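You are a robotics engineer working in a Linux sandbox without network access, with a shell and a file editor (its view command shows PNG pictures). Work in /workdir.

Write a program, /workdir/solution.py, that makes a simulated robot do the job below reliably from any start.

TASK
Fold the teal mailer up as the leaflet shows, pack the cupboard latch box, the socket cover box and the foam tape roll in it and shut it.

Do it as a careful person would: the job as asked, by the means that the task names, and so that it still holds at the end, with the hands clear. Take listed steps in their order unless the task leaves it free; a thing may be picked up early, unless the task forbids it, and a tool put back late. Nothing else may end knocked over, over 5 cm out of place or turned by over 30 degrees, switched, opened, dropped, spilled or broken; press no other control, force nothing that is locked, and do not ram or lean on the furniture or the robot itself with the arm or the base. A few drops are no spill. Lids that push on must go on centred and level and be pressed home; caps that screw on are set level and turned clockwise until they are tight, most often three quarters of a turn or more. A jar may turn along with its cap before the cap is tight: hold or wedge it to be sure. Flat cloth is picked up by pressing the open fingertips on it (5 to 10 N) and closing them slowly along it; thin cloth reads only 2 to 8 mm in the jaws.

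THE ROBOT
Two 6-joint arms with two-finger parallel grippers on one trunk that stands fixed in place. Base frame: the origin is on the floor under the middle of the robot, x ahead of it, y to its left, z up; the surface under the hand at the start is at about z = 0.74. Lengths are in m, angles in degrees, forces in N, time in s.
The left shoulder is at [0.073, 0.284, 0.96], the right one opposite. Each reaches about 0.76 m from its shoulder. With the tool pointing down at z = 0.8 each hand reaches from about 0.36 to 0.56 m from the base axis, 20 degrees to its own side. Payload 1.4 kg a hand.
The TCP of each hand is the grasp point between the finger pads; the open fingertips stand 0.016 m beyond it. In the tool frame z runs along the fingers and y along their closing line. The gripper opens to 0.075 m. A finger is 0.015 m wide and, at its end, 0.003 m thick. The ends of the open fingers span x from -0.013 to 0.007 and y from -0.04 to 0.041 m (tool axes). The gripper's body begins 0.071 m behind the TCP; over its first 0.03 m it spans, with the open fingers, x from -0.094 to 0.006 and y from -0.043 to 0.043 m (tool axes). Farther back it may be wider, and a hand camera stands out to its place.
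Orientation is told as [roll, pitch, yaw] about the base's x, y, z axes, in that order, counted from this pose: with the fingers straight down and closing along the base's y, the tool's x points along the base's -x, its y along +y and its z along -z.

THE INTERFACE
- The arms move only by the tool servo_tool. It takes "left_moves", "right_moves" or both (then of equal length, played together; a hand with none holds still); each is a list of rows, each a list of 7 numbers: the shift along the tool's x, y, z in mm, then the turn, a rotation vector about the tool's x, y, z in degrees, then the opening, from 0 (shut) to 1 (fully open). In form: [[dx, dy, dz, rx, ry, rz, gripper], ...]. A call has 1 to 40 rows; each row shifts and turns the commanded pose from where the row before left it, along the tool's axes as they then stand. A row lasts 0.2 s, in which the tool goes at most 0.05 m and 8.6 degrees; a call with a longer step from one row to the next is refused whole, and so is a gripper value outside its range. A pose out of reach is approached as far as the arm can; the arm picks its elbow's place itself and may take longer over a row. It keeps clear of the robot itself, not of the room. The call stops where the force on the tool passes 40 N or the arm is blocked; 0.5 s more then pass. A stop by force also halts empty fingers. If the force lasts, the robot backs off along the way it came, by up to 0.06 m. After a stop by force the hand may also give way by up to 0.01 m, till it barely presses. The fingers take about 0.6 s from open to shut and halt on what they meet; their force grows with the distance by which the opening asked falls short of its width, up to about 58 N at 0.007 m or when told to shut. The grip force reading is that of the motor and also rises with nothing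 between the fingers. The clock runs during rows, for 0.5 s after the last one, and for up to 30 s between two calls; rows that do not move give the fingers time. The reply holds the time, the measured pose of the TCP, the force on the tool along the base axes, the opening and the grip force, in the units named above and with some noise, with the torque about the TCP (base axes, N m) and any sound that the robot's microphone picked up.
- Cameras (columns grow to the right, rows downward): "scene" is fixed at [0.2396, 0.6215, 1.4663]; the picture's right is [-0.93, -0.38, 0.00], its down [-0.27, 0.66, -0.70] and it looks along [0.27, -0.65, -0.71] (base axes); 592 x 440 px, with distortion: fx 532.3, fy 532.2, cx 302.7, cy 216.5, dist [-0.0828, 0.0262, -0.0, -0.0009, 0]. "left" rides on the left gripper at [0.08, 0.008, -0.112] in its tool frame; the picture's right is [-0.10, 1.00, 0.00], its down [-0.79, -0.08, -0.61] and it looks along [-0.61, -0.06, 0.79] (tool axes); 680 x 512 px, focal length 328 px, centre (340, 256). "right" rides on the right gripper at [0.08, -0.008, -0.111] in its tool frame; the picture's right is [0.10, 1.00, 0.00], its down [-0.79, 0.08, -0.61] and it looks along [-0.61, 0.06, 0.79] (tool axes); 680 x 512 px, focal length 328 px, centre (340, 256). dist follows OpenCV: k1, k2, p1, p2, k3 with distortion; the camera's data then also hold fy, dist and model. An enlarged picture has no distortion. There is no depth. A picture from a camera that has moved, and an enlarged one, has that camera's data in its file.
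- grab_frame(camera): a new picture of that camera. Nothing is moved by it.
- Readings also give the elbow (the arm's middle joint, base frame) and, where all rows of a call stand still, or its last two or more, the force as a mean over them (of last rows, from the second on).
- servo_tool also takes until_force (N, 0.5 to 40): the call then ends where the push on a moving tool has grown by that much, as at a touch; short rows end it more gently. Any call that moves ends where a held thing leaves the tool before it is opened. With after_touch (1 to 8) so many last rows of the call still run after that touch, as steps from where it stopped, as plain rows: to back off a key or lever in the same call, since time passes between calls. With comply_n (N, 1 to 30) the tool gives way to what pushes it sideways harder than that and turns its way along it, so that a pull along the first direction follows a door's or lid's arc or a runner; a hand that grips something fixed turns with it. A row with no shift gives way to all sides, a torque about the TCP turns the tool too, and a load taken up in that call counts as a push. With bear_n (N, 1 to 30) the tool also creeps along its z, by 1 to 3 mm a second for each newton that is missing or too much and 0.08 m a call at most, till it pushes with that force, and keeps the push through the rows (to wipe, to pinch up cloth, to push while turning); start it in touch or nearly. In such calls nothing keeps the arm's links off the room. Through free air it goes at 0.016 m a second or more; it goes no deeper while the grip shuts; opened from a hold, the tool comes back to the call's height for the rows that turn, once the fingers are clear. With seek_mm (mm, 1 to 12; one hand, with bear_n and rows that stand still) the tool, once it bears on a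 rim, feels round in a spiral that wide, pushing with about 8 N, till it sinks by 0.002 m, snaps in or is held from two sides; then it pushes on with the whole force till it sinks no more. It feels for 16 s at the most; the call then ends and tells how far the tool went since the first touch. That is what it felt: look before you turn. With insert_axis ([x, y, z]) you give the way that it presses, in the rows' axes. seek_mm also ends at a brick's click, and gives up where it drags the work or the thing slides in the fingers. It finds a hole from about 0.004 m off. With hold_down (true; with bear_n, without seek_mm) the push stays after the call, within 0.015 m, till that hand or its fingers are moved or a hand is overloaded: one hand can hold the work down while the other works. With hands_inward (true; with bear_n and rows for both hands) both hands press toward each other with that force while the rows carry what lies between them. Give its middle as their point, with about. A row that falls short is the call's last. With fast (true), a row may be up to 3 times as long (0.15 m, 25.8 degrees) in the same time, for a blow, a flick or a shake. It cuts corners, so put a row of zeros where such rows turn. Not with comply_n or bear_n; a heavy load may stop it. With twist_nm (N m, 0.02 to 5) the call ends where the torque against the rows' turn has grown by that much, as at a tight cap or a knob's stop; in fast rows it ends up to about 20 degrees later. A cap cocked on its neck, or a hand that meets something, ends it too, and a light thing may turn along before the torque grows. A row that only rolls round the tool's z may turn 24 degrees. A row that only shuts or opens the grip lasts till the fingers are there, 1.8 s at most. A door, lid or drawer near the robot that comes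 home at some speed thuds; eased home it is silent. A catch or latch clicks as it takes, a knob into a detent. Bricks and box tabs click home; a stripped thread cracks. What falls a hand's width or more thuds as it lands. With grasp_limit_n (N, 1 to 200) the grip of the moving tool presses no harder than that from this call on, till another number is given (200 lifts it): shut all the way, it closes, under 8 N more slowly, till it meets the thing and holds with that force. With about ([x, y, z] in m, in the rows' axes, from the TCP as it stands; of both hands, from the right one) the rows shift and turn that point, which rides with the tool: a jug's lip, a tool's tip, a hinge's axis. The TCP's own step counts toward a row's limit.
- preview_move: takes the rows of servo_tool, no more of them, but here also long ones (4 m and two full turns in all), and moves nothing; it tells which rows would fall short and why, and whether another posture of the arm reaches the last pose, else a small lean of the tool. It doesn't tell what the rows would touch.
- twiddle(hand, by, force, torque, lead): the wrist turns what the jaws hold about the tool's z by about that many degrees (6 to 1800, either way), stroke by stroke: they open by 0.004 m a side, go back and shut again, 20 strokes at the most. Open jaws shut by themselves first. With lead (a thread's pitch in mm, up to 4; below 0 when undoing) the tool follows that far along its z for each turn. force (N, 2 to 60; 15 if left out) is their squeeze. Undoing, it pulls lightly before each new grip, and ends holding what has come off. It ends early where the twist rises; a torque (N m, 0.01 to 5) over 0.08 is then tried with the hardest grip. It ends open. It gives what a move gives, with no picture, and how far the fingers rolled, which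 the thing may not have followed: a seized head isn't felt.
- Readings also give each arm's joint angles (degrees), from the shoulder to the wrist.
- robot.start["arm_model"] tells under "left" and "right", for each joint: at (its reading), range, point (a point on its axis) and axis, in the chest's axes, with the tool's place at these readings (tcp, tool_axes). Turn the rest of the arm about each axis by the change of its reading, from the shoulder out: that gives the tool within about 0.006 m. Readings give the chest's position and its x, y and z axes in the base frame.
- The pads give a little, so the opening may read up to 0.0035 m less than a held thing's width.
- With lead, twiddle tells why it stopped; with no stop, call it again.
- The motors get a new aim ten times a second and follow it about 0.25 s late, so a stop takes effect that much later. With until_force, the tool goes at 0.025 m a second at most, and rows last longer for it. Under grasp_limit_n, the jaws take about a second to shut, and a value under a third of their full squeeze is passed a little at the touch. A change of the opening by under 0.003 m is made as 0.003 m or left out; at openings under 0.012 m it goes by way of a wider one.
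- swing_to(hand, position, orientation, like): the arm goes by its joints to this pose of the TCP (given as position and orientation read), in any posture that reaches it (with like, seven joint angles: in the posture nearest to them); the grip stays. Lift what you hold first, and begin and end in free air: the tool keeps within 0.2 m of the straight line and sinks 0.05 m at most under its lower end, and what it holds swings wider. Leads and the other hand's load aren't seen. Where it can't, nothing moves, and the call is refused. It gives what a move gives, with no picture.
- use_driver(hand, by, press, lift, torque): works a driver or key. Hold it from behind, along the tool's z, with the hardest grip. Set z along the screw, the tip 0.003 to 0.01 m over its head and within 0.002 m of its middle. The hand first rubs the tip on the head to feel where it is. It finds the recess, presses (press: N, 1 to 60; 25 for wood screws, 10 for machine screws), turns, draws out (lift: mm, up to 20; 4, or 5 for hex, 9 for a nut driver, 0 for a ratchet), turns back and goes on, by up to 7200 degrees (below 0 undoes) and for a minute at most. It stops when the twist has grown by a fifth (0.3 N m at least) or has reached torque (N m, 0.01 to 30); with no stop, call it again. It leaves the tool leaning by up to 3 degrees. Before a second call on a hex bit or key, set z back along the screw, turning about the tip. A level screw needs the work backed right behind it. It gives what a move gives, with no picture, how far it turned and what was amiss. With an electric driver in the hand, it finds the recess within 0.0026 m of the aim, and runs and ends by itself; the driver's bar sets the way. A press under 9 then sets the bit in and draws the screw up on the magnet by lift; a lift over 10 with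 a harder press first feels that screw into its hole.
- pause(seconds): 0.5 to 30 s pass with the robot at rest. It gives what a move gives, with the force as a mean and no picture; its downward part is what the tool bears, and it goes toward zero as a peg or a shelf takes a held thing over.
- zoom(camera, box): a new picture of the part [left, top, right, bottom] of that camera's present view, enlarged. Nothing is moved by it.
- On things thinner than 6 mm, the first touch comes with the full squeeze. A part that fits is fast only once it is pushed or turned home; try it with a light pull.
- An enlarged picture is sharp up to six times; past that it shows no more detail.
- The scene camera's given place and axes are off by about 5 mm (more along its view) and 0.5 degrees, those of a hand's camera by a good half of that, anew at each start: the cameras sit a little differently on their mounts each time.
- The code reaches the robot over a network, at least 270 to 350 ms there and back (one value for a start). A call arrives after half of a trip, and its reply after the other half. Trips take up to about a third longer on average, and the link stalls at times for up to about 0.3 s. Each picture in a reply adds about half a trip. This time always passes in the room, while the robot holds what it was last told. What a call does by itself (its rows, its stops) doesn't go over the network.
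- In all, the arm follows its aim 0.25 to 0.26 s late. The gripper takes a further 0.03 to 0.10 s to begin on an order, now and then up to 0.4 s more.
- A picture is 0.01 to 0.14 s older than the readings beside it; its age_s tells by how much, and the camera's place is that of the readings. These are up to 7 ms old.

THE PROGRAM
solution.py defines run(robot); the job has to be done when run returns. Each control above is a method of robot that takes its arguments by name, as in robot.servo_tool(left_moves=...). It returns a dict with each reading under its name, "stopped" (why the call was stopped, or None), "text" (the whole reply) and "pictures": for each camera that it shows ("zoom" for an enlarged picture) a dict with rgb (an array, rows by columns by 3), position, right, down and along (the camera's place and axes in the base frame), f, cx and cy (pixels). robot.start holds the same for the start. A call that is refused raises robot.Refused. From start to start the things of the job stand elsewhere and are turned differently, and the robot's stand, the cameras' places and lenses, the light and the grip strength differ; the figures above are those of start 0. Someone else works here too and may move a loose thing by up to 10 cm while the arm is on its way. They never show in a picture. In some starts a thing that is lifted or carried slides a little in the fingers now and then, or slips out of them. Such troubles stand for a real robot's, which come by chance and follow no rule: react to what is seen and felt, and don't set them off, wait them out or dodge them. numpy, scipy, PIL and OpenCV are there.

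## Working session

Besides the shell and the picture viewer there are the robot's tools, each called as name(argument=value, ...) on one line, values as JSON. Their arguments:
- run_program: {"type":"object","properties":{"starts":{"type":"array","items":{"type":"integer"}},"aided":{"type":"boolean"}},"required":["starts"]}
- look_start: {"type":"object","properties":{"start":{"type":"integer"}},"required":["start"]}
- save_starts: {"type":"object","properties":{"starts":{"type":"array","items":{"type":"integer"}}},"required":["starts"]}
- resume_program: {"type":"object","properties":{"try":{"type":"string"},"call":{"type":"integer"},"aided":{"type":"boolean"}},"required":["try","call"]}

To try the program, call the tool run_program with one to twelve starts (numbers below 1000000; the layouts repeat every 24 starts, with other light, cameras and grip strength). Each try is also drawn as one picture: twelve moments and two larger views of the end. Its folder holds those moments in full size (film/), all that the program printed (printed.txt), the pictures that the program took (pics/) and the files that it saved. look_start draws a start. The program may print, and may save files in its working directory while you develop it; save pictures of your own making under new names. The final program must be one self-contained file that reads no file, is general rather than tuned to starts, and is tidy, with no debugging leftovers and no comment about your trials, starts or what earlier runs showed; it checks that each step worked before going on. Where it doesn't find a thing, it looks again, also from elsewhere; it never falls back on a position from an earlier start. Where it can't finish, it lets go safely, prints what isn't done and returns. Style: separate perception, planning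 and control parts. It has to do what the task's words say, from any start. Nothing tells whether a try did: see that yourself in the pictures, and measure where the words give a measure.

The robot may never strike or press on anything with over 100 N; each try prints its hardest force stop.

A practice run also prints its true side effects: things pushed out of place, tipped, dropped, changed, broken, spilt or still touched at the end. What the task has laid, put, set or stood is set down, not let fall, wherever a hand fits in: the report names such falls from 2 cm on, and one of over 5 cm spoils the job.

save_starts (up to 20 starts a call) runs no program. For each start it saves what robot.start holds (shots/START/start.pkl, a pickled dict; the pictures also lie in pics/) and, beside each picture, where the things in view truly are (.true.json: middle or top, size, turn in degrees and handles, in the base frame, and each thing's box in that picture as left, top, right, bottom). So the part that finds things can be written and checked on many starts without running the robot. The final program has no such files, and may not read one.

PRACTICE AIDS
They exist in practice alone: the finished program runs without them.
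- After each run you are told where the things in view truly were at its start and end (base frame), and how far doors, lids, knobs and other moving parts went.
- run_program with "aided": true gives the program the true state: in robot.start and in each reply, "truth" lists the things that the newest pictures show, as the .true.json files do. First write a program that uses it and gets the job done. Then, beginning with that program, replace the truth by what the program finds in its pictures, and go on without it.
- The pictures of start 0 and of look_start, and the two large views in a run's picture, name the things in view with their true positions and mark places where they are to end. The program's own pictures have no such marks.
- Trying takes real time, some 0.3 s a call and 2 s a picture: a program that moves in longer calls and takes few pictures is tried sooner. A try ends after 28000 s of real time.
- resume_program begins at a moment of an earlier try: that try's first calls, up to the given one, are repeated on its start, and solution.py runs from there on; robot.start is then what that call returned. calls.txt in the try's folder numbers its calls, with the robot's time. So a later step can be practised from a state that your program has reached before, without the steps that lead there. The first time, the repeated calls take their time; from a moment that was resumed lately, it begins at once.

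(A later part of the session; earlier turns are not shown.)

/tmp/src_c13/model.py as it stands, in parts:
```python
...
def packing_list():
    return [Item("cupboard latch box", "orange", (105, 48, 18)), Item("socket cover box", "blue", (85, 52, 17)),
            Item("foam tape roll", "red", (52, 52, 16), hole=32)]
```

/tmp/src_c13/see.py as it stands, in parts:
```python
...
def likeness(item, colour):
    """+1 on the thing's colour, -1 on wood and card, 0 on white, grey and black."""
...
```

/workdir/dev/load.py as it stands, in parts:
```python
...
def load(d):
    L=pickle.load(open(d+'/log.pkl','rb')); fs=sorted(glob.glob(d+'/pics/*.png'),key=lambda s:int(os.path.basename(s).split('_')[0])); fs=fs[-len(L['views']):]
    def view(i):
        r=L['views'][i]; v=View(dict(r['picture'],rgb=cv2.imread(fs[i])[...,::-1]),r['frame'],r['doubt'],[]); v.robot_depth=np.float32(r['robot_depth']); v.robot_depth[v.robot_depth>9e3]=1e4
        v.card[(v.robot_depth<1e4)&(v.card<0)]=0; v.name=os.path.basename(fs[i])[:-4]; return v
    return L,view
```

```bash
cd /workdir; cat src/push.py; cat dev/load.py; cat dev/pushsim.py
```

```text
# ======================================================================= planning: pushing the flat blank
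# Points of the table's plane are complex numbers here.

FRICTION_CENTRE, FRICTION_RADIUS = 57.0, 150.0
RUN_UP = 22.0
FROM_BLANK = cv2.distanceTransform(np.uint8(CHART < 0), cv2.DIST_L2, 3)
RIM = OUTLINE.points[OUTLINE.hinge == 0][::5] @ (1, 1j)


def spin(vectors, angle):
    return vectors * np.exp(1j * np.radians(angle))


def spatial(points, height=TABLE_Z):
    return np.stack(np.broadcast_arrays(np.real(points), np.imag(points), height), -1)


def push_menu():
    """Pushes on the blank's edges: point, inward normal, and the pole and angle of the turn that follows."""
    spots = [(-126.5 + 1j * y, 1) for y in (30, 80)] + [(LID_END + 1j * y, -1) for y in (5, 42)]
    spots += [(x + 1j * y, -1j) for x, y in ((-90, 141), (85, 141), (2, 244), (188, 146), (260, 77.5))]
    spots += [(sign * x + 1j * y, -sign) for sign in (1, -1) for x, y in ((51, 185), (49, 224))]
    spots += [(np.conj(point), np.conj(normal)) for point, normal in spots]
    menu = []
    for point, normal in spots:
        for force in spin(normal, np.array([-18, 0, 18])):
            rate = (np.conj(point - FRICTION_CENTRE) * force).imag / FRICTION_RADIUS ** 2 + 1e-7
            pole = FRICTION_CENTRE + 1j * force / rate
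            menu += [(point, normal, pole, np.degrees(np.sign(rate) * length / abs(point - pole)))
                     for length in (25, 50, 85, 130, 185) if length < 100 or abs(rate) > 0.003]
    point, normal, pole, angle = np.array(menu).T
    return point, normal, pole, angle.real


PUSH_POINT, PUSH_NORMAL, PUSH_POLE, PUSH_ANGLE = push_menu()


def off_sideways(centres, yaws, table):
    """Under 1 where the blank lies with its lid to one side so that the hands can raise its front wall."""
    side, nearest = np.sign(wrap(yaws)), max(370, table.front + 65)
    return np.max([np.abs(wrap(yaws) * side - 88) / 14, np.abs(centres.imag * side + 20) / 65,
                   np.abs(2 * centres.real - nearest - 450) / (450 - nearest)], 0)


class PushPlanner:
    """The cheapest series of fingertip pushes that lays the blank sideways, by value iteration over its places."""

    ORIGIN, STEP, SHAPE = np.array([250, -260, -180]), np.array([20, 20, 7.5]), (17, 27, 48)

    def __init__(self, arms, table, items):
        self.arms, self.table, self.items, self.visited = arms, table, items, []
        x, y, yaws = (self.ORIGIN + self.STEP * np.indices(self.SHAPE).reshape(3, -1).T).T
        centres = x + 1j * y
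        self.open_ground = (self.table.margin(plan_points(0)) > 15) & (plan_points(0)[..., 0] > STAND_FRONT + 68)
        for item in items:
            self.open_ground &= np.any(np.abs(apply(inverse(item.place), plan_points(0))) > item.size / 2 + 38, -1)
        self.risks = self.risk(centres, yaws, np.vstack([apply(item.place, item.hull) for item in items])[:, :2] @ (1, 1j))
        starts, ends, prices = [], [], []
        for first in range(0, len(yaws), 1000):
            rows, _, price, centre, yaw = self.outcomes(centres[first:first + 1000], yaws[first:first + 1000])
            starts.append(rows + first)
            ends.append(self.cell(centre, yaw))
            prices.append(price)
        starts, ends, prices = map(np.concatenate, (starts, ends, prices))
        movable, firsts = np.unique(starts, return_index=True)
        arrived = (off_sideways(centres, yaws, table) < 1) & (self.risks < 1)
        self.values = np.where(arrived, 0, 30.0)
        for _ in range(16):
            values = np.full(len(yaws), 30.0)
            values[movable] = np.minimum(30, np.minimum.reduceat(prices + self.values[ends], firsts))
            self.values = gaussian_filter(np.where(arrived, 0, values).reshape(self.SHAPE), (0.45, 0.45, 0.7),
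                                          mode=("nearest", "nearest", "wrap")).ravel()

    def risk(self, centres, yaws, obstacles):
        """The price, in pushes, of lying near the things, the leaflet or the table's edge."""
        local = spin(obstacles - centres[:, None], -yaws[:, None])
        things = chart_at(FROM_BLANK, local.real, local.imag).min(1)
        leaflet = self.table.leaflet_distance(spatial(centres[:, None] + spin(RIM, yaws[:, None]))).min(1)
        weight = (centres + spin(FRICTION_CENTRE, yaws)).real
        return (np.maximum(0, 40 - things) ** 2 / 200 + np.maximum(0, 40 - leaflet) ** 2 / 120
                + np.maximum(0, max(self.table.front + 65, 300) - weight) ** 2 / 150 + np.maximum(0, 310 - centres.real) ** 2 / 800)

    def coordinates(self, centres, yaws):
        return (np.stack([centres.real, centres.imag, wrap(yaws)], -1) - self.ORIGIN) / self.STEP

    def cell(self, centres, yaws):
        indices = np.round(self.coordinates(centres, yaws)).astype(int).T
        return np.ravel_multi_index(indices, self.SHAPE, mode=("clip", "clip", "wrap"))

    def within_reach(self, hand, fingers, ways):
        """A fingertip that slides straight away from its shoulder digs into the table."""
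        out = fingers - self.arms[hand].kinematics.points[0, :2] @ (1, 1j)
        return ((np.abs(np.abs(out) - 360) < 120) & ((ways * np.conj(out)).real < 0.8 * np.abs(out) * np.abs(ways))
                & self.open_ground[plan_cells(spatial(fingers))] & (fingers.imag * SIDES[hand] > -130))

    def outcomes(self, centres, yaws):
        """The possible pushes from these places: which place, which push, its price, and the place that it leads to."""
        run_ups = centres[:, None] + spin(PUSH_POINT - RUN_UP * PUSH_NORMAL, yaws[:, None])
        near = [self.within_reach(hand, run_ups, spin(PUSH_NORMAL, yaws[:, None])) for hand in HANDS]
        rows, pushes = np.nonzero(near[0] | near[1])
        point, pole, angle = PUSH_POINT[pushes], PUSH_POLE[pushes], PUSH_ANGLE[pushes]
        poles = centres[rows] + spin(pole, yaws[rows])
        usable, price = [reach[rows, pushes] for reach in near], 1 + np.abs(angle) / 80
        for share in (1 / 3, 2 / 3, 1):
            yaw = yaws[rows] + share * angle
            centre, lever = poles - spin(pole, yaw), spin(point - pole, yaw)
            usable = [so_far & self.within_reach(hand, poles + lever, 1j * angle * lever) for hand, so_far in zip(HANDS, usable)]
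            price = price + self.risks[self.cell(centre, yaw)] / 2
        price += np.maximum(0, np.maximum(np.abs(centre.imag) - 240, np.abs(centre.real - 410) - 150)) / 4
        keep = usable[0] | usable[1]
        return rows[keep], pushes[keep], price[keep], centre[keep], yaw[keep]

    def path(self, hand, place, push):
        """Waypoints in the base frame for one push, from over its run-up to over its end; None if out of reach."""
        point, normal = PUSH_POINT[push], PUSH_NORMAL[push]
        stages = [place @ about(spatial(PUSH_POLE[push], 0), "z", angle) for angle in np.linspace(0, PUSH_ANGLE[push], 7)]
        spots = [(stages[0], RUN_UP, height) for height in (50, 8, 0)] + [(stage, 4, 0) for stage in stages]
        spots += [(stages[-1], 12, 0), (stages[-1], 12, 50)]
        for slant in (0, 45, -45, 90, -90):
            rotation = lean(np.degrees(np.angle(normal)) + 180 + slant)
            tools = [stage @ fingertip(spatial(point - off * normal, height), rotation) for stage, off, height in spots]
            swept = np.vstack([part for tool in tools for part in hand_parts(tool, 0)])
            if swept[:, 0].min() < STAND_FRONT + 8 or any(item.distance(swept) < 18 for item in self.items):
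                continue
            postures = [posture_for(self.arms[hand], tools[index], 5) for index in (0, 2, 6, 9, 11)]
            if all(angles is not None for angles in postures) and np.ptp([angles[5] for angles in postures]) < 150:
                return [Waypoint(tool, (0, 0, -3 * (height == 0)), 0) for tool, (_, _, height) in zip(tools, spots)]
        return None

    def next_push(self, place):
        """Hand, waypoints and the blank's expected place; a push costs more the oftener the blank has been near there."""
        centre, yaw = place[:2, 3] @ (1, 1j), heading(place)
        _, pushes, price, centres, yaws = self.outcomes(np.array([centre]), np.array([yaw]))
        price += 0.8 * sum(np.exp(-np.abs((centres - spot) / 35) ** 2 - (wrap(yaws - angle) / 8) ** 2) for spot, angle in self.visited)
        self.visited.append((centre, yaw))
        values = np.pad(self.values.reshape(self.SHAPE), ((0, 0), (0, 0), (0, 1)), mode="wrap")
        for choice in np.argsort(price + map_coordinates(values, self.coordinates(centres, yaws).T, order=1, mode="nearest")):
            way = spin(PUSH_NORMAL[pushes[choice]], yaw)
            finger = centre + spin(PUSH_POINT[pushes[choice]], yaw) - RUN_UP * way
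            for hand in sorted(HANDS, key=lambda hand: -SIDES[hand] * finger.imag):
                path = self.within_reach(hand, finger, way) and self.path(hand, place, pushes[choice])
                if path:
                    return hand, path, on_table(centres[choice].real, centres[choice].imag, yaws[choice])
        raise Trouble("no edge of the blank is within reach")
import pickle,glob,sys,os,time
exec(''.join(open(f'/workdir/src/{n}.py').read() for n in ('geo','model','see','plan','moves','push','ctl') if os.path.exists(f'/workdir/src/{n}.py')))
np.set_printoptions(linewidth=200,suppress=True,precision=1)
def load(d):
    L=pickle.load(open(d+'/log.pkl','rb')); fs=sorted(glob.glob(d+'/pics/*.png'),key=lambda s:int(os.path.basename(s).split('_')[0])); fs=fs[-len(L['views']):]
    def view(i):
        r=L['views'][i]; v=View(dict(r['picture'],rgb=cv2.imread(fs[i])[...,::-1]),r['frame'],r['doubt'],[]); v.robot_depth=np.float32(r['robot_depth']); v.robot_depth[v.robot_depth>9e3]=1e4
        v.card[(v.robot_depth<1e4)&(v.card<0)]=0; v.name=os.path.basename(fs[i])[:-4]; return v
    return L,view
import sys,io; exec(open('/workdir/dev/load.py').read()); exec(open('/workdir/src/job.py').read())
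class Ld(pickle.Unpickler):
    def persistent_load(s,k): return None if k=='ROBOT' else globals().get(k) or type(k,(),{})
rng=np.random.default_rng(0)
for d in sys.argv[1:]:
    job=Ld(io.BytesIO(pickle.load(open(f'/workdir/runs/{d}/ck_3.pkl','rb'))['job'])).load(); room=job.rig.room
    pl=PushPlanner(job.rig.arms,room.table,job.handler.items); out=[]
    for memory in (0,1):
      for rep in range(3):
        pl.visited=[]; place=room.mailer.place
        for n in range(31):
            if off_sideways(place[0,3]+1j*place[1,3],heading(place),room.table)<1: break
            if not memory: pl.visited=[]
            hand,path,exp=pl.next_push(place); L=sum(np.linalg.norm(a.tool[:3,3]-b.tool[:3,3]) for a,b in zip(path[3:9],path[4:10]))
            s=max(0,1-rng.uniform(9,17)/L); p=between(place,exp,s); place=on_table(*(p[:2,3]+rng.normal(0,.07*L*s,2)),heading(p)+rng.normal(0,.025*L*s))
        out.append(n)
    print(d,out,flush=True)
```

```bash
cd /workdir; cat src/model.py | sed -n 100,167p; grep -n "OVER_TRAY\|def packing_path" -A8 src/moves.py | head -50; ls runs/070_start26/pics | sed -n 125,140p; cat dev/m.py; cat dev/wrap.py
```

```text
    def at(self, place):
        return self.but({"x": place[0, 3], "y": place[1, 3], "yaw": heading(place)})

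    def in_panels(self, points):
        """Points of the base frame as seen from each panel, in the coordinates of the flat blank."""
        return (points - self.frames[:, None, :3, 3]) @ self.frames[:, :3, :3]

    def distance(self, points):
        local = self.in_panels(points)
        outside = np.maximum(np.maximum(BOUNDS[:, :1] - local, local - BOUNDS[:, 1:]), 0)
        return np.sqrt((outside ** 2).sum(-1).min())


# ======================================================================= the robot's body

OPEN = 75.0         # full opening of a gripper
TIP = 16.0          # the fingertips stand this far beyond the TCP
FINGERTIPS = (0.0, 0.0, TIP)
PALM_EDGE = (6.0, 0.0, -71.0)


def lattice(*ranges):
    return np.stack(np.meshgrid(*(np.linspace(*spread) for spread in ranges), indexing="ij"), -1).reshape(-1, len(ranges))


FINGER = np.array([(x, y, TIP - depth) for depth in (0, 6, 14, 24, 36, 48, 61, 74, 87)
                   for x in np.linspace(6, -7 - depth, 2 + depth // 16) for y in (0, min(28, 3 + 0.38 * depth))])
GRIPPER = [lattice((-94, 6, 6), (-45, 45, 6), (-71, -101, 2)), lattice((-76, -12, 4), (-32, 32, 4), (-115, -190, 4))]
HAND_CAMERA = [lattice((65, 100, 2), (-24, 24, 3), (-100, -140, 3)), lattice((0, 60, 4), (-12, 12, 2), (-118, -130, 2))]
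AROUND_LINK = 36 * np.array([unit(corner) for corner in lattice((-1, 1, 3), (-1, 1, 3), (-1, 1, 3)) if np.abs(corner).sum() % 2])
SEEN_BY_OWN_CAMERA = (0, 1, 2, 6, 7)  # of the hand's and the links' parts


def hand_parts(tool, width):
    """Convex parts of a hand as clouds of points: two each for the fingers, the gripper and the camera."""
    fingers = [(FINGER + (0, width / 2, 0)) * (1, sign, 1) for sign in (1, -1)]
    return [apply(tool, part) for part in fingers + GRIPPER + HAND_CAMERA]


def link_parts(joints):
    """The same for the upper arm, the forearm and the wrist, from points on the joints' axes."""
    return [(np.linspace(joints[a], joints[b], count)[:, None] + AROUND_LINK).reshape(-1, 3)
            for a, b, count in ((1, 2, 4), (2, 3, 6), (3, 4, 3), (4, 5, 2))]


# ======================================================================= the things to pack


class Item:
    """A thing to pack: its size, with the long side along its own x, and where it was last seen."""

    def __init__(self, name, colour, size, hole=0.0):
        self.name, self.colour, self.size, self.round = name, colour, np.array(size, float), hole > 0
        angles = np.radians(np.arange(0, 361, 15))
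        unit_rim = np.c_[np.cos(angles), np.sin(angles)] if self.round else np.array([(1, 1), (-1, 1), (-1, -1), (1, -1)])
        rim = unit_rim * self.size[:2] / 2
        self.top = np.vstack([rim, unit_rim * hole / 2]) if self.round else rim
        self.hull = np.vstack([np.c_[rim, np.full(len(rim), z)] for z in (0, self.size[2])])
        self.place = None

    def distance(self, points):
        local = apply(inverse(self.place), points) - (0, 0, self.size[2] / 2)
        return np.linalg.norm(np.maximum(0, np.abs(local) - self.size / 2), axis=1).min()


def packing_list():
    return [Item("cupboard latch box", "orange", (105, 48, 18)), Item("socket cover box", "blue", (85, 52, 17)),
            Item("foam tape roll", "red", (52, 52, 16), hole=32)]
230:def packing_path(level):
231-    """A thing that is held squarely goes in from the side, clear of the lid, and down onto a level: way in, lowering."""
232-    def at(x, y, z):
233-        return Waypoint(fingertip((x, y, z + GRASP_HEIGHT), lean(-90, 0, 3)))
234-
235-    return ([at(-25, 150, 105), at(-15, 0, 95), at(2, 0, 85)],
236-            [at(2, 0, level + 10), at(2, 0, level), at(2, 0, level)._replace(push=(0, 0, -2))])
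237-
238-
239:OVER_TRAY = Waypoint(fingertip((-8, 20, 95), lean(-90, 0, 3)))
240-
241-
242-def lid_frame(mailer, angle=None):
243-    """Takes points of the lid as it stands upright on the upright back wall to where they are."""
244-    mailer = mailer if angle is None else mailer.but({"lid": angle})
245-    return mailer.local[PANEL["lid"]] @ inverse(FLAT.but({"back": 90}).local[PANEL["lid"]])
246-
247-
286_right.json
286_right.png
287_zoom.json
287_zoom.png
290_right.json
290_right.png
291_zoom.json
291_zoom.png
298_left.json
298_left.png
306_left.json
306_left.png
307_zoom.json
307_zoom.png
310_left.json
310_left.png
"""montage: python3 dev/m.py RUN cols scale name..."""
import sys,glob,os
from PIL import Image,ImageDraw
run=sys.argv[1]
run=sorted(glob.glob('runs/*'),key=lambda s:int(os.path.basename(s).split('_')[0]))[-1] if run=='-' else glob.glob(f'runs/{run}*')[0]
cols=int(sys.argv[2]); sc=float(sys.argv[3])
fs=[]
for n in sys.argv[4:]:
    if ':' in n:
        a,b=n.split(':'); al=sorted(glob.glob(f'{run}/pics/*.png'),key=lambda s:int(os.path.basename(s).split('_')[0])); fs+=al[int(a) if a else None:int(b) if b else None]
    elif n.isdigit(): fs+=sorted(glob.glob(f'{run}/pics/{int(n):03d}_*.png'))
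    else: fs+=sorted(glob.glob(f'{run}/{n}'))
ims=[Image.open(f).convert('RGB') for f in fs]
w=int(max(i.width for i in ims)*sc); h=int(max(i.height for i in ims)*sc)
out=Image.new('RGB',(w*cols,h*((len(ims)+cols-1)//cols)))
for k,(f,i) in enumerate(zip(fs,ims)):
    i=i.resize((int(i.width*sc),int(i.height*sc)),Image.LANCZOS).point(lambda v:int(255*(v/255)**0.75)); ImageDraw.Draw(i).text((3,3),os.path.basename(f)[:-4],fill='yellow'); out.paste(i,(w*(k%cols),h*(k//cols)))
out.save('dev/a.png'); print(run,len(fs))


# ---- dev wrapper
import pickle, base64, time, traceback, zlib, io
np.set_printoptions(linewidth=200, suppress=True, precision=1)
MOCK = globals().get('MOCK', False); FALLBACK = False; LOOKS = []; VIEWS = []; LINES = []; CALLS = {}; PEEK = (); JOB = None
def say(*a, loud=False):
    line = f"{ROBOT.last['time']:.0f} " + ' '.join(map(str, a)); LINES.append(line)
    if loud or MOCK: print(line)
class Proxy:
    def __init__(self, robot, n=0): self._r = robot; self.n = n; self.start = robot.start; self.Refused = robot.Refused; self.last = robot.start; self.truth = {t['name']: t for t in robot.start.get('truth', [])}; self.fresh = {}
    def __getattr__(self, k):
        f = getattr(self._r, k)
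        def g(**a):
            r = f(**a); self.n += 1; self.last = r if 'time' in r else self.last
            if not MOCK and k in ('servo_tool', 'pause', 'swing_to'): CALLS[self.n] = dict(args=a, reply={x: y for x, y in r.items() if x not in ('pictures', 'truth')}, arms=JOB and {h: dict(command=m.command, aim=m.aim, push=m.push, posture=m.posture, shift=m.shift) for h, m in JOB.rig.arms.items()})
            if k in ('grab_frame', 'zoom', 'preview_move', 'pause') and 'heard' in r.get('text', ''): say('  HEARD in', k, self.n, [l for l in r['text'].splitlines() if 'heard' in l], loud=True)
            if k in ('grab_frame', 'zoom'):
                T = {t['name']: t for t in r.get('truth', [])}; self.truth.update(T); self.fresh.update(T)
            elif k == 'preview_move' and 'short' in r['text']: say('  preview', self.n, r['text'][:150])
            elif k in ('servo_tool', 'swing_to'):
                extra = [l for l in r.get('text', '').split('\n') if l and not l.startswith(('left_', 'right_', 'left joints', 'right joints', 'chest', 'time', 'stops so far'))]
                if extra: say('  ~', self.n, ' | '.join(extra)[:200])
            return r
        return g
_vinit = View.__init__
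def vinit(self, picture, frame, doubt, parts):
    _vinit(self, picture, frame, doubt, parts); self.id = len(VIEWS)
    VIEWS.append(dict(picture={k: v for k, v in picture.items() if k != 'rgb'}, frame=frame, doubt=doubt, robot_depth=np.float16(self.robot_depth), time=ROBOT.last['time'], n=ROBOT.n))
View.__init__ = vinit
NAMES = {'front wall': 'front', 'back wall': 'back', 'lid': 'lid', 'tuck flap': 'flap'}
def short(n): n = n.replace('teal mailer ', ''); return NAMES.get(n, n.replace(' wall top', ' top').replace(' wall', '').replace(' lid wing', ' wing'))
def abbr(n): return n if ' ' not in n else ''.join(w[0] for w in n.split()).upper()
def true_values(T):
    out = {short(n): t['now'] for n, t in T.items() if 'now' in t and n.startswith('teal')}; m = T.get('teal mailer')
    if m:
        yaw = m['yaw'] + 90; ax = [np.degrees(np.arctan2(t['axis'][1], t['axis'][0])) + d for n, d in (('left outer wall', 0), ('right outer wall', 180), ('front wall', -90), ('back wall', 90)) for t in [T.get('teal mailer ' + n)] if t]
        out.update(x=m['centre'][0] * 1000, y=m['centre'][1] * 1000, yaw=yaw + np.sum([wrap(a - yaw) for a in ax if abs(wrap(a - yaw)) < 2]) / (1 + len(ax)))
    return out
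def fmt(d, p=0): return ' '.join(f'{abbr(k)}={v:.{p}f}' for k, v in d.items())
_look = Bench.look; _Trouble = Trouble.__init__
NT = [0]
class Enough(Exception): pass
def tinit(self, *a):
    _Trouble(self, *a); soft = isinstance(self, OutOfReach) or 'left the tool' in a[0]; NT[0] += 0.3 if soft else 1
    say('TROUBLE', ROBOT.n, a[0].split(';')[0].split(' (the')[0][:90], loud=not soft or MOCK)
    if NT[0] > 6 or ROBOT.last['time'] > 1650: raise Enough()
Trouble.__init__ = tinit
_more = Bench.more_views
def more(self, hand):
    for i, v in enumerate(_more(self, hand)):
        if i == 5 and FALLBACK and ROBOT.fresh: return
        yield v
Bench.more_views = more
def look(self, hand, least=2):
    if MOCK: self.spans = {}; return SNAP(self, hand)
    ROBOT.fresh = {}; rec = dict(step=STEP, first=len(VIEWS), guess=self.mailer.values, doubt=self.doubt(), spans=dict(self.spans), least=least, hand=hand); ok = True; t0 = time.process_time()
    try: _look(self, hand, least)
    except Trouble:
        ok = False
        if not (FALLBACK and ROBOT.fresh): raise
    finally:
        T = true_values(ROBOT.fresh); rec.update(last=len(VIEWS), estimate=self.mailer.values, ok=ok, truth=T, cpu=time.process_time() - t0); LOOKS.append(rec)
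    err = {k: self.mailer[k] - v if k in 'xy' else wrap(self.mailer[k] - v) for k, v in T.items()}
    bad = {k: e for k, e in err.items() if abs(e) > {'x': 4, 'y': 4, 'yaw': 2}.get(k, 4)}
    say(f"look#{len(LOOKS)-1} n{ROBOT.n} {hand[0]}{rec['last']-rec['first']} {rec['cpu']:.1f}s", self.mailer.values[:3].round(), fmt({k: T.get(k, self.mailer[k]) for k in rec['spans']}), *(['ERR', fmt(bad)] if bad else []))
    if FALLBACK and T and (not ok or any(abs(e) > {'x': 8, 'y': 8, 'yaw': 4}.get(k, 7) for k, e in err.items())):
        say('  fallback', loud=False); self.room.mailer = self.mailer.but({k: v for k, v in T.items() if not ok or k in bad}); self.spans = {}
Bench.look = look
_sight = Handler.sight
def sight(self, item, hand, radius=150.0):
    if MOCK: return True
    ROBOT.fresh = {}; ok = _sight(self, item, hand, radius); t = ROBOT.fresh.get(item.name)
    say('sight', f'v{len(VIEWS)-1}', item.name[:6], ok, item.place[:2, 3].round(), round(heading(item.place)), *(['err', (item.place[:2, 3] - np.array(t['centre'][:2]) * 1000).round(), 0 if item.round else round((heading(item.place) - t['yaw'] + 90) % 180 - 90), 'z', t['centre'][2]] if t else []))
    return ok
Handler.sight = sight
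def peek(cam, label='', keys=None):
    ROBOT.fresh = {}; JOB.rig.view(cam, (apply(JOB.rig.room.mailer.place, (20, 0, 60)), 200)) if cam == 'scene' else JOB.rig.view(cam); T = true_values(ROBOT.fresh)
    say(f'  peek v{len(VIEWS)-1}', label, fmt({k: T[k] for k in keys if k in T}, 1) if keys else fmt({k: v for k, v in T.items() if abs(v) > 1.5}))
_grip = Rig.grip
def grip(self, hand, opening, limit=200):
    w = _grip(self, hand, opening, limit)
    if opening == 0 and not MOCK: say('  grip', hand, round(w, 1))
    if PEEK and STEP in PEEK and not MOCK: peek(hand)
    return w
Rig.grip = grip
_anchor = Rig.anchor
def anchor(self, hand):
    a = self[hand]; g = np.round(gap(a.command, a.read), 1); f = a.adrift; _anchor(self, hand); say('  anchor', ROBOT.n, hand[0], f, g, '->', np.round(gap(a.command, a.read), 1), a.adrift)
Rig.anchor = anchor
_move = Rig.move
def move(self, paths, *a, **k):
    _move(self, paths, *a, **k)
    for h in paths:
        lag = self[h].lag
        if np.linalg.norm(lag) > 9 and not MOCK and self.room.mailer:
            I = inverse(self.room.mailer.place); say('  lag', ROBOT.n, h[0], 'at', apply(I @ self[h].aim, (0, 0, TIP)).round(), 'short by', (I[:3, :3] @ lag).round())
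Rig.move = move
class Saver(pickle.Pickler):
    def persistent_id(self, o): return 'ROBOT' if isinstance(o, Proxy) else o.__name__ if isinstance(o, type) and o.__module__ == Job.__module__ and globals().get(o.__name__) is o else None
class Loader(pickle.Unpickler):
    def persistent_load(self, k): return globals()[k]
def checkpoint(job, name):
    if MOCK: return
    job.rig.wait(0.5); b = io.BytesIO(); Saver(b).dump(job)
    pickle.dump(dict(job=b.getvalue(), n=ROBOT.n, time=ROBOT.last['time'], lp=ROBOT.last['left_position'], next=name), open(f'ck_{name}.pkl', 'wb')); say('CK', name, ROBOT.n)
def begin(robot):
    global ROBOT
    if not CKPT: ROBOT = Proxy(robot); return Job(ROBOT), 0
    ck = min(pickle.loads(zlib.decompress(base64.b64decode(CKPT))), key=lambda c: abs(c['time'] - robot.start['time']) + 100 * np.abs(np.array(c['lp']) - robot.start['left_position']).sum())
    ROBOT = Proxy(robot, ck['n']); job = Loader(io.BytesIO(ck['job'])).load(); job.rig.take(robot.start)
    for a in job.rig.arms.values(): vars(a).setdefault('contact', np.array(FINGERTIPS))
    return job, ck['next']
def steps(robot, last=99, before=None, after=None):
    global STEP, JOB
    job, first = begin(robot); JOB = job
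    if MOCK: first = PREPARE(job, first)
    try:
        for STEP, (what, step) in list(enumerate(job.steps()))[first:last + 1]:
            say('==', STEP, what)
            if before: before(job, STEP)
            job.attempt(step); checkpoint(job, STEP + 1)
            if STEP == 0 and 'teal mailer' in ROBOT.truth: T = true_values(ROBOT.truth); say('blank err', [round(float(wrap(job.rig.room.mailer[k] - T[k])), 1) for k in ('x', 'y', 'yaw')])
        if after: after(job)
        say('DONE', loud=True)
    except Exception as e: say('FAILED in', STEP, '' if isinstance(e, (Trouble, Enough)) else traceback.format_exc()[-700:], loud=True)
    if not MOCK:
        open('log.txt', 'w').write('\n'.join(LINES) + '\n'); pickle.dump(dict(calls=CALLS, views=VIEWS, looks=LOOKS, truth=ROBOT.truth), open('log.pkl', 'wb'))
```

```bash
cd /workdir; sed -n 470,900p src/job.py
```

```text
    def mailer(self):
        return self.room.mailer

    @property
    def lid_hand(self):
        """The hand on the lid's side while the mailer lies sideways."""
        return "left" if wrap(self.mailer["yaw"]) > 0 else "right"

    def lay_sideways(self, items):
        """With the lid to one side, each hand has room behind one of the long walls."""
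        bench, planner = self.bench, PushPlanner(self.rig.arms, self.room.table, items)

        def push(_):
            hand, path, expected = planner.next_push(self.mailer.place)
            bench.clear(other(hand))
            self.rig.travel(hand, path[0].tool, 0)
            self.rig.move({hand: path[1:]}, step=13)
            self.room.mailer = self.mailer.at(expected)
            bench.look(hand)

        bench.clear()
        bench.look("left", least=3)
        bench.ensure("turn the blank", lambda: off_sideways(self.mailer["x"] + 1j * self.mailer["y"], self.mailer["yaw"], self.room.table) < 1,
                     push, tries=30)

    def edge_height(self, name, point):
        return on_panel(self.mailer, name, (*point, 0))[0][2]

    def raise_front(self):
        bench, holder = self.bench, self.lid_hand
        hand = other(holder)

        def advance(attempt):
            bench.hold(holder, "from the lid's side")
            if self.mailer["front"] < 4:
                way_in, lift, way_out = lift_front(-30 - 8 * (attempt % 3))
                bench.approach(hand, way_in[0])
                bench.play({hand: way_in}, step=20)
                bench.expect({"front": (0, 9, 35)})
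                bench.play({hand: lift, holder: [stay(0, 0, -24)] * 3 + [stay(-9, 0, -24)]}, step=6)
                bench.play({hand: way_out, holder: [stay(0, 0, -18)]}, step=12)
            else:
                hook, (fold, way_out) = hook_front(), fold_front()
                bench.go(hand, hook[0])
                bench.expect({"front": (0, 77, 100)})
                bench.play({hand: hook}, step=10)
                bench.play({hand: fold}, step=12)
                self.rig.wait(6)
                bench.play({hand: way_out}, step=18)
            bench.look(hand)

        bench.ensure("raise the front wall", lambda: self.mailer["front"] > 58, advance, tries=8)

    def work_place(self, y, yaw):
        """As far out as the hands like it, if the table's edge and the leaflet allow."""
        table, reaches = self.room.table, np.arange(WORK_X, 369, -5)
        free = [x for x in reaches if table.leaflet_distance(np.array([x, y, TABLE_Z])) > STRIP_END + 25]
        return on_table(max(table.front + 68, free[0] if free else reaches[-1]), y, yaw)

    def raise_back(self):
        bench, hand = self.bench, self.lid_hand
        bench.carry(self.work_place(-30 * SIDES[hand], 93 * SIDES[hand]), 30, 7)

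        def advance(attempt):
            bench.hold(other(hand), "from the front")
            if self.edge_height("flap", (LID_END, 0)) < 11:
                way_in, lift, way_out = lift_lid(-10 + 12 * (attempt % 3))
                bench.approach(hand, way_in[0])
                bench.play({hand: way_in}, step=20)
                bench.expect({"back": (0, 4, 25), "lid": (0, 2, 25)})
                bench.play({hand: lift}, step=8, rest=3)
                bench.play({hand: way_out}, step=18)
            else:
                if self.mailer["back"] < 30:
                    swing, way_out = swing_lid()
                    bench.go(hand, swing[0])
                    bench.expect({"back": (0, 45, 90), "lid": (-5, 9, 70), "flap": (-5, 0, 25)})
                    bench.play({hand: swing}, step=16, rest=10)
                    bench.play({hand: way_out}, step=20)
                fold, way_out = fold_back()
                bench.go(hand, fold[0])
                bench.expect({"back": (0, 58, 90)})
                bench.play({hand: fold}, step=12)
                self.rig.wait(6)
                bench.play({hand: way_out}, step=14)
            bench.look(hand)

        bench.ensure("raise the back wall", lambda: self.mailer["back"] > 48, advance, tries=8)

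    def set_wall(self, wall, hand, yaw):
        """Bend a wall far enough over that it springs back to nearly upright."""
        bench, hands = self.bench, (hand, other(hand))
        way_in, both, alone, way_out = (dict(zip(hands, part)) for part in overfold(yaw, 161))

        def bend(_):
            bench.carry(self.work_place(-30 * SIDES[self.lid_hand], 93 * SIDES[self.lid_hand]), 50, 12)
            for each in hands:
                if gap(self.rig[each].aim, bench.placed(each, way_in[each][0]).tool)[0] > 30:
                    bench.go(each, way_in[each][0]._replace(tool=backed(way_in[each][0].tool, 50)))
            bench.play(way_in, step=20)
            bench.expect({"back": (50, 84, 100), "front": (50, 84 if wall == "front" else 78, 100)})
            bench.creased.update(f"{side} {wall} ear" for side in SIDES)
            bench.play(both, step=10)
            bench.play(alone, step=8)
            self.rig.wait(8)
            bench.play(way_out, step=12)
            self.overfolded.add(wall)
            bench.look(hand, least=3)

        bench.ensure(f"set the {wall} wall upright", lambda: wall in self.overfolded and self.mailer[wall] > 79, bend, tries=4)

    def set_walls(self):
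        self.set_wall("back", self.lid_hand, BACK)
        self.set_wall("front", other(self.lid_hand), FRONT)
        for hand in HANDS:
            self.rig.move({hand: [backed(self.rig[hand].aim, 50)]})

    def face_robot(self):
        self.bench.carry(self.work_place(0, 0), 20, 10)
        self.bench.carry(on_table(WORK_X, 0, 0), 10, 3)

    def fold_ears(self, hands=HANDS[::-1]):
        """An ear that stands out ever so little catches the side wall, so each has to stay a little too far in."""
        bench = self.bench
        for hand, wall in product(hands, ("front", "back")):
            name = f"{hand} {wall} ear"

            def fold(attempt):
                top = (151 if wall == "front" else 159) + 4 * attempt
                bench.centre()
                bench.hold(other(hand), "inside")
                bench.approach(hand, fold_ear(self.mailer, wall, top)[0][0])
                way_in, sweep, way_out = fold_ear(self.mailer, wall, top)
                bench.play({hand: way_in}, step=25)
                bench.expect({name: (-25, 97, 125), wall: (50, self.mailer[wall] - 5, 95)})
                bench.play({hand: sweep}, step=10)
                self.rig.wait(8)
                bench.play({hand: way_out})
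                bench.look(hand)

            bench.ensure(f"fold the {name} in", lambda: self.mailer[name] > 93, fold)

    def straighten_walls(self, hand):
        """The ears of a wall that leans outward stand too high for the side wall's top to close over them."""
        bench = self.bench
        for wall, least in product(("back", "front"), (82, 78, 75)):
            if self.mailer[wall] < least:
                bench.hold(other(hand), "inside", 22)
                way_in, nudge, way_out = straighten(self.mailer, wall)
                bench.go(hand, way_in[0])
                bench.play({hand: way_in[1:]}, step=25)
                bench.expect({wall: (50, 84, 100)})
                bench.play({hand: nudge}, step=8, rest=12)
                bench.play({hand: way_out})
                bench.look(hand)


class SideWall:
    """One side wall goes up, and its top and inner wall are rolled in until their two tabs click into the slots."""

    def __init__(self, folder, hand):
        self.folder, self.bench, self.rig, self.hand, self.stays = folder, folder.bench, folder.rig, hand, False
        self.outer, self.top, self.inner = (f"{hand} {part}" for part in ("outer", "top", "inner"))

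    @property
    def mailer(self):
        return self.bench.mailer

    @property
    def rolled(self):
        return self.mailer[self.top] + self.mailer[self.inner]

    @property
    def slope(self):
        """Of the strip's free edge over its hinge on the base."""
        _, out, height = on_panel(self.mailer, self.inner, (0, SIDES[self.hand] * STRIP_END, 0))[0]
        return np.degrees(np.arctan2(height, abs(out) - HALF_Y))

    def stands(self):
        """Only tabs that have entered their slots keep a rolled wall from springing back."""
        return self.rolled > 160 and self.mailer[self.outer] > 80

    def locked(self):
        """Both tabs were heard, or the wall stood before it was pressed home once more and stands still."""
        return self.rig.clicks >= 2 or self.stays

    def lift(self, attempt):
        bench, hand = self.bench, self.hand
        way_in, lift, way_out = lift_strip((0, 12, -12)[attempt % 3])
        bench.hold(other(hand), "inside")
        bench.approach(hand, way_in[0])
        bench.play({hand: way_in}, step=20)
        bench.expect({self.outer: (0, 1, 30), self.inner: (0, 15, 30)})
        bench.play({hand: lift}, step=8, rest=10)
        bench.play({hand: way_out}, step=18)

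    def swing(self):
        bench, hand = self.bench, self.hand
        bench.hold(other(hand), "inside", 20)
        way_in, swing, way_out = swing_strip(self.slope)
        bench.go(hand, way_in[0])
        bench.expect({self.outer: (0, 38, 75)})
        bench.play({hand: way_in}, step=10)
        self.rig.grip(hand, 0, 25)
        bench.play({hand: swing}, step=12, rest=10)
        bench.play({hand: way_out}, step=15)

    def coax(self):
        """Tabs that drag on the base are eased over it by a light pinch that slides upward."""
        bench, hand, arm = self.bench, self.hand, self.rig[self.hand]
        for _ in range(3):
            if arm.width > 14 and not self.locked():
                self.rig.grip(hand, arm.width + 4)
                bench.play({hand: [press_strip(arm.opening, above=8)]}, step=6)
                self.rig.grip(hand, 6, 8)
                bench.play({hand: [press_strip(6, above=32)]}, step=4, rest=3)

    def seat(self):
        """The jaws squeeze and give way under the palm's pressure until the tabs find their slots."""
        for opening, squeeze, force in ((3, 8, 26), (12, 8, 26), (3, 16, 26), (12, 16, 26), (3, 60, 26), (12, 60, 26),
                                        (12, 60, 0), (3, 12, 28), (3, 60, 28), (14, 60, 28)):
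            if not self.locked():
                self.rig.grip(self.hand, opening, squeeze)
                self.bench.play({self.hand: [press_strip(opening, force)]}, step=6, rest=4)
        self.bench.play({self.hand: [press_strip(self.rig[self.hand].opening)]})

    def lock(self, rounds):
        for _ in range(rounds):
            if not self.locked():
                self.coax()
                self.seat()
        self.rig.grip(self.hand, 40)
        self.rig.move({self.hand: [backed(self.rig[self.hand].aim, 110)]}, step=15)

    def roll(self):
        bench, hand, rolled, outer, standing = self.bench, self.hand, self.rolled, self.mailer[self.outer], self.stands()
        if standing:
            way_in, roll = [moved_by(press_strip(45, above=above), (0, 14, 0)) for above in (85, 12)], []
        else:
            way_in, roll = (raise_strip if rolled < ROLLED_BEFORE else straddle_strip)(outer), roll_strip(rolled)
        bench.hold(other(hand), "inside", 20)
        bench.go(hand, way_in[0])
        bench.expect({self.outer: (30, 88, 100), self.top: (10, 85, 110), self.inner: (20, 95, 110)})
        bench.play({hand: way_in}, step=14)
        bench.play({hand: roll + [press_strip(7, above=12)]}, step=7, rest=4)
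        self.lock(1 if standing else 3)

    def make_way(self):
        """Ears that stand out and a lid whose wing leans over the side wall would stop the strip."""
        if self.mailer[self.outer] < 13 and self.rolled < 45:
            self.folder.fold_ears([self.hand])
            self.folder.straighten_walls(self.hand)
        back_is_locked = self.mailer[f"{other(self.hand)} outer"] > 80
        if back_is_locked and self.rolled < 160 and self.mailer["back"] + self.mailer["lid"] > 93.5:
            self.bench.hold(other(self.hand), "inside", 20)
            self.bench.lean_lid_back(self.hand, -4, 2)

    def advance(self, attempt):
        """The next piece of work, as the strip stands."""
        self.bench.centre()
        self.make_way()
        stood = self.stands()
        if self.slope < 4 and self.rolled < ROLLED_BEFORE:
            self.lift(attempt)
        elif self.mailer[self.outer] < 28 and self.rolled < ROLLED_BEFORE:
            self.swing()
        else:
            self.roll()
        self.note_lock()
        self.bench.look(self.hand)
        self.stays = stood and self.stands()

    def note_lock(self):
        if self.locked():
            self.bench.settle([self.outer, self.top, self.inner, f"{self.hand} front ear", f"{self.hand} back ear"])

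    def make(self):
        self.bench.ensure(f"lock the {self.hand} side wall", self.locked, self.advance, tries=7)
        self.note_lock()
        self.rig.clicks = 0


class Closer:
    """The leaflet's last two steps."""

    def __init__(self, bench):
        self.bench, self.rig, self.room = bench, bench.rig, bench.room

    @property
    def mailer(self):
        return self.room.mailer

    def fold_flap(self):
        bench = self.bench

        def fold(attempt):
            top = 108 + 6 * attempt
            bench.centre()
            bench.pinch("right", "lid", lid_pinch, 60, 95)
            bench.approach("left", moved_by(behind_flap(self.mailer, 0, 20), (0, 0, 40)))
            bench.play({"left": [moved_by(behind_flap(self.mailer, 0, off), (0, 0, 0)) for off in (20, 0)]})
            bench.expect({"flap": (0, 58, 100)})
            bench.press("left", [behind_flap(self.mailer, angle) for angle in np.linspace(15, top, 10)], 3.5, 9)
            way_out = [moved_by(behind_flap(self.mailer, angle), (0, 0, 0)) for angle in (top - 15, top - 35, 40)]
            bench.play({"left": way_out + [moved_by(way_out[-1], (0, 90, 20))]})
            bench.look("left")

        bench.ensure("fold the tuck flap", lambda: self.mailer["flap"] > 48, fold)

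    def fold_wings(self):
        bench = self.bench
        for hand in HANDS:
            name = f"{hand} wing"

            def fold(attempt):
                bench.centre()
                if hand == "left":
                    bench.pinch("right", "lid", lid_pinch, 60, 95)
                else:
                    bench.pinch("left", "flap", flap_pinch, 40, 60, down=6)
                bench.approach(hand, fold_wing(self.mailer, 168)[0][0])
                way_in, sweep, way_out = fold_wing(self.mailer, 168 + 3 * attempt)
                bench.play({hand: way_in})
                bench.expect({name: (0, 99, 130)})
                bench.play({hand: sweep}, step=8)
                self.rig.wait(7)
                bench.play({hand: way_out}, step=12)
                bench.look(hand)

            bench.ensure(f"fold the {name}", lambda: self.mailer[name] > 91, fold)

    def press_lid(self, hand, radius, angles):
        bench = self.bench
        bench.expect({"lid": (30, 88, 95), "flap": (40, 90, 110), "left wing": (40, 92, 110), "right wing": (40, 92, 110)})
        bench.press(hand, [on_lid(self.mailer, angle, radius) for angle in angles], 3, 12, slack=3)
        self.rig.wait(10)
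        tool = self.rig[hand].aim
        self.rig.move({hand: [tool, shifted(tool, (0, 0, 15)), shifted(tool, (0, 0, 70))]}, step=8)

    def tuck(self, hand):
        """The jaws keep the flap bent sharply inward while they bring the lid down, so that it passes the front wall."""
        bench = self.bench
        bench.approach(hand, moved_by(astride_lid(self.mailer, self.mailer["lid"], self.mailer["flap"], 0, 60), (0, 0, 20)))
        mailer, lid, flap = self.mailer, self.mailer["lid"], self.mailer["flap"]
        bench.expect({"lid": (0, 50, 95), "flap": (30, 65, 110)})
        bench.play({hand: [astride_lid(mailer, lid, angle, force, 55)
                           for angle, force in zip(np.linspace(flap, 114, 6), np.linspace(0, 5.5, 6))]}, step=6, rest=2)
        path = [astride_lid(mailer, angle, 114, 5.5) for angle in (12, 20, 28, 34, 40, 45, 50, 54, 58, 62) if angle > lid]
        bench.play({hand: path}, step=5, rest=1)
        rear = apply(inverse(lid_frame(mailer, 62)) @ path[-1].tool, (0, path[-1].opening / 2, TIP))[2] - WALL - CARD / 2
        self.press_lid(hand, rear, (64, 68, 73, 78, 84, 90))

    def is_tucked(self):
        """Whether the flap's edge and both wings are inside the walls."""
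        edge = on_panel(self.mailer, "flap", (LID_END, 0, 0))[0]
        return edge[0] > -HALF_X - 8 and edge[2] < WALL and all(self.mailer[f"{side} wing"] > 78 for side in SIDES)

    def shut(self):
        bench, hand = self.bench, "right"

        def advance(_):
            if self.mailer["lid"] < 32:
                self.fold_flap()
                self.fold_wings()
            bench.centre()
            bench.hold("left", "on the side wall")
            if self.mailer["lid"] < 32:
                self.tuck(hand)
            elif self.is_tucked():
                bench.approach(hand, moved_by(on_lid(self.mailer, self.mailer["lid"], 85), (0, 0, 30)))
                self.press_lid(hand, 85, np.linspace(self.mailer["lid"], 90, 4))
            else:
                bench.lean_lid_back(hand, -12, 18)
            bench.look(hand, least=3)

        bench.ensure("shut the lid", lambda: self.mailer["lid"] > 84 and self.is_tucked(), advance, tries=7)
        bench.clear()


class Job:
    def __init__(self, robot):
        self.rig = Rig(robot, Room())
        self.survey, self.bench = Survey(self.rig), Bench(self.rig)
        self.handler, self.folder, self.closer = Handler(self.bench, self.survey), Folder(self.bench), Closer(self.bench)

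    def steps(self):
        survey, handler, folder, closer = self.survey, self.handler, self.folder, self.closer
        return [("find the mailer", survey.calibrate),
                ("find the things", lambda: survey.map_table(handler.items)),
                ("set the things aside", handler.clear_table),
                ("lay the blank sideways", lambda: folder.lay_sideways(handler.items)),
                ("raise the front wall", folder.raise_front),
                ("raise the back wall", folder.raise_back),
                ("set both walls upright", folder.set_walls),
                ("turn the mailer to the front", folder.face_robot),
                ("fold the four ears in", folder.fold_ears),
                ("roll the left side wall", SideWall(folder, "left").make),
                ("roll the right side wall", SideWall(folder, "right").make),
                ("pack the things", handler.pack),
                ("fold the tuck flap", closer.fold_flap),
                ("fold the lid's wings", closer.fold_wings),
                ("shut the lid", closer.shut)]

    def attempt(self, step):
        """A step that has given up gets one more chance from a fresh look."""
        try:
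            step()
        except Trouble:
            self.bench.back_off()
            if self.rig.room.table:
                self.bench.recover()
            step()

    def carry_out(self):
        steps = self.steps()
        for index, (_, step) in enumerate(steps):
            try:
                self.attempt(step)
            except Trouble as trouble:
                self.bench.back_off()
                print(f"Stopped: {trouble}. Not done: {'; '.join(what for what, _ in steps[index:])}.")
                return
        print("The mailer is folded, packed and shut.")


def run(robot):
    Job(robot).carry_out()
```

```bash
cd /workdir; cat > /tmp/t1.py <<'E'
exec(open('/workdir/dev/load.py').read())
L,view=load('/workdir/runs/070_start26')
for i in (131,150): print(i, view(i).name)
E
python3 /tmp/t1.py; grep -n "== 11" -A40 runs/070_start26/log.txt | cut -c1-170 | head -50
```

```text
131 679_left
150 732_right
123:962 == 11 pack the things
124-966   lag 594 l at [-47.  51. 104.] short by [ 7. -3.  7.]
125-970   anchor 597 l True [4.5 3.4] -> [1.2 0.4] False
126-974   anchor 600 r True [3.6 3.1] -> [1.4 0.5] False
127-977 sight v126 cupboa True [413. 488.] 0 err [-3.  4.] -2 z 0.749
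128-980 sight v127 cupboa True [416. 488.] 2 err [-0.  4.] 1 z 0.749
129-985   grip left 47.7
130-992 look#45 n616 l3 1.3s [401.  -2.   0.] 
131-1007 sight v131 cupboa False [401.  -2.] 90 err [2. 2.] 0 z 0.752
132-1034 sight v137 cupboa False [ 508. -452.] 110 err [ 109. -448.] 20 z 0.752
133-1075 TROUBLE 671 the cupboard latch box is out of reach
134-1078 look#46 n676 l3 0.3s [397.  -0.   1.] 
135-1086 sight v150 cupboa False [397.  -0.] 91 err [-2.  4.] 1 z 0.752
136-1127 TROUBLE 706 the cupboard latch box is out of reach
137-1130 look#47 n711 l3 0.3s [397.  -0.   1.] 
138-1139 sight v163 cupboa False [397.  -0.] 91 err [-2.  4.] 1 z 0.752
139-1180 TROUBLE 741 the cupboard latch box is out of reach
140-1183 look#48 n746 l3 0.3s [397.  -1.   1.] 
141-1192 sight v176 cupboa False [397.  -1.] 91 err [-2.  3.] 1 z 0.752
142-1233 TROUBLE 776 could not pack the cupboard latch box
143-1236 look#49 n781 l3 0.3s [397.  -0.   1.] 
144-1236 TROUBLE 781 the cupboard latch box is out of reach
145-1236 FAILED in 11 
```

View /workdir/runs/070_start26/pics/679_left.png

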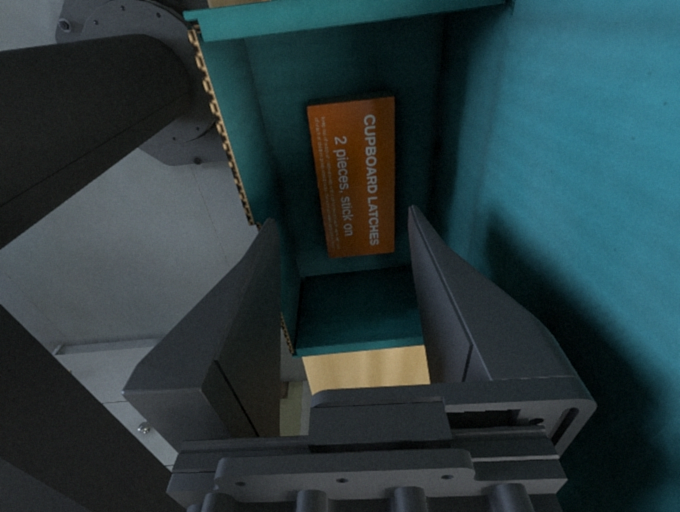

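```bash
cd /workdir; cat > /tmp/t1.py <<'E'
exec(open('/workdir/dev/load.py').read())
L,view=load('/workdir/runs/070_start26')
v=view(131); it=packing_list()[0]
np.set_printoptions(precision=2)
for p in ((350,150),(325,110),(385,245),(360,230),(360,370)):
    c=v.colour[p[1]-3:p[1]+4,p[0]-3:p[0]+4].mean((0,1)); r,g,b=c; top=max(c)+20
    print(p,c.round(),'warm',round((1.5*(r-g)-.5*(r-b))/top,2),'yellow',round((g-b)/max(r-b,10),2),likeness(it,c).round(2))
v=view(127)
lk=likeness(it,v.colour); c=v.colour[lk>0.3].mean(0); r,g,b=c; top=max(c)+20
print(c.round(),'warm',round((1.5*(r-g)-.5*(r-b))/top,2),'yellow',round((g-b)/max(r-b,10),2))
E
python3 /tmp/t1.py; ls runs | grep -c start; ls runs/*/log.pkl | wc -l; grep -c "^[0-9]* sight" runs/06[5-9]*/log.txt runs/07*/log.txt | awk -F: '{s+=$2} END{print s}'; grep "sight.*False" runs/0[4-7]*/log.txt | cut -c1-130 | head -40
```

```text
(350, 150) [75. 38.  3.] warm 0.2 yellow 0.49 0.56
(325, 110) [101.  53.  19.] warm 0.25 yellow 0.42 1.0
(385, 245) [59. 32.  7.] warm 0.19 yellow 0.47 0.35
(360, 230) [63. 34.  9.] warm 0.19 yellow 0.47 0.34
(360, 370) [170. 150. 112.] warm 0.01 yellow 0.66 -1.0
[136.  74.  27.] warm 0.24 yellow 0.43
144
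86
712
runs/066_start22/log.txt:192 sight v38 foam t False [ 332. -234.] 0 err [ 88. -40.] 0 z 0.748
runs/067_start0/log.txt:1097 sight v163 cupboa False [348. 493.] -122 err [ -24. -140.] -21 z 0.467
runs/067_start0/log.txt:1125 sight v169 cupboa False [ 344. -480.] 90
runs/067_start0/log.txt:1171 sight v179 cupboa False [ 352. -516.] 110
runs/067_start0/log.txt:1215 sight v189 cupboa False [ 352. -516.] 110
runs/067_start0/log.txt:1260 sight v199 cupboa False [ 352. -516.] 110
runs/067_start10/log.txt:971 sight v124 cupboa False [352. 481.] 70 err [8. 9.] 24 z 0.749
runs/067_start10/log.txt:1001 sight v130 cupboa False [ 372. -440.] 90 err [  28. -912.] 44 z 0.749
runs/067_start10/log.txt:1096 sight v146 cupboa False [456. 527.] 126 err [99. 76.] 78 z 0.749
runs/067_start12/log.txt:1158 sight v164 cupboa False [321. 452.] -152 err [560. 123.] 8 z 0.024
runs/067_start2/log.txt:878 sight v120 cupboa False [381. 535.] 50 err [33.  4.] -37 z 0.751
runs/067_start2/log.txt:904 sight v126 cupboa False [ 512. -456.] 110
runs/067_start2/log.txt:982 sight v142 cupboa False [448. 531.] 93 err [100.   1.] 5 z 0.749
runs/067_start2/log.txt:1227 sight v181 cupboa False [405.   0.] 90
runs/067_start4/log.txt:1024 sight v139 cupboa False [320. 471.] 127 err [ 26. -18.] -24 z 0.749
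runs/067_start4/log.txt:1057 sight v145 cupboa False [ 380. -440.] 100
runs/067_start4/log.txt:1084 sight v151 cupboa False [280. 428.] 160 err [-15. -60.] 10 z 0.749
runs/067_start4/log.txt:1202 sight v174 cupboa False [ 384. -444.] 100 err [  89. -931.] -49 z 0.749
runs/070_start26/log.txt:1007 sight v131 cupboa False [401.  -2.] 90 err [2. 2.] 0 z 0.752
runs/070_start26/log.txt:1034 sight v137 cupboa False [ 508. -452.] 110 err [ 109. -448.] 20 z 0.752
runs/070_start26/log.txt:1086 sight v150 cupboa False [397.  -0.] 91 err [-2.  4.] 1 z 0.752
runs/070_start26/log.txt:1139 sight v163 cupboa False [397.  -0.] 91 err [-2.  4.] 1 z 0.752
runs/070_start26/log.txt:1192 sight v176 cupboa False [397.  -1.] 91 err [-2.  3.] 1 z 0.752
runs/070_start34/log.txt:1045 sight v137 socket False [402.   2.] 91 err [-102.  472.] -88 z 0.748
runs/070_start36/log.txt:1283 sight v178 foam t False [408.   8.] 91 err [-14. 434.] 0 z 0.748
```

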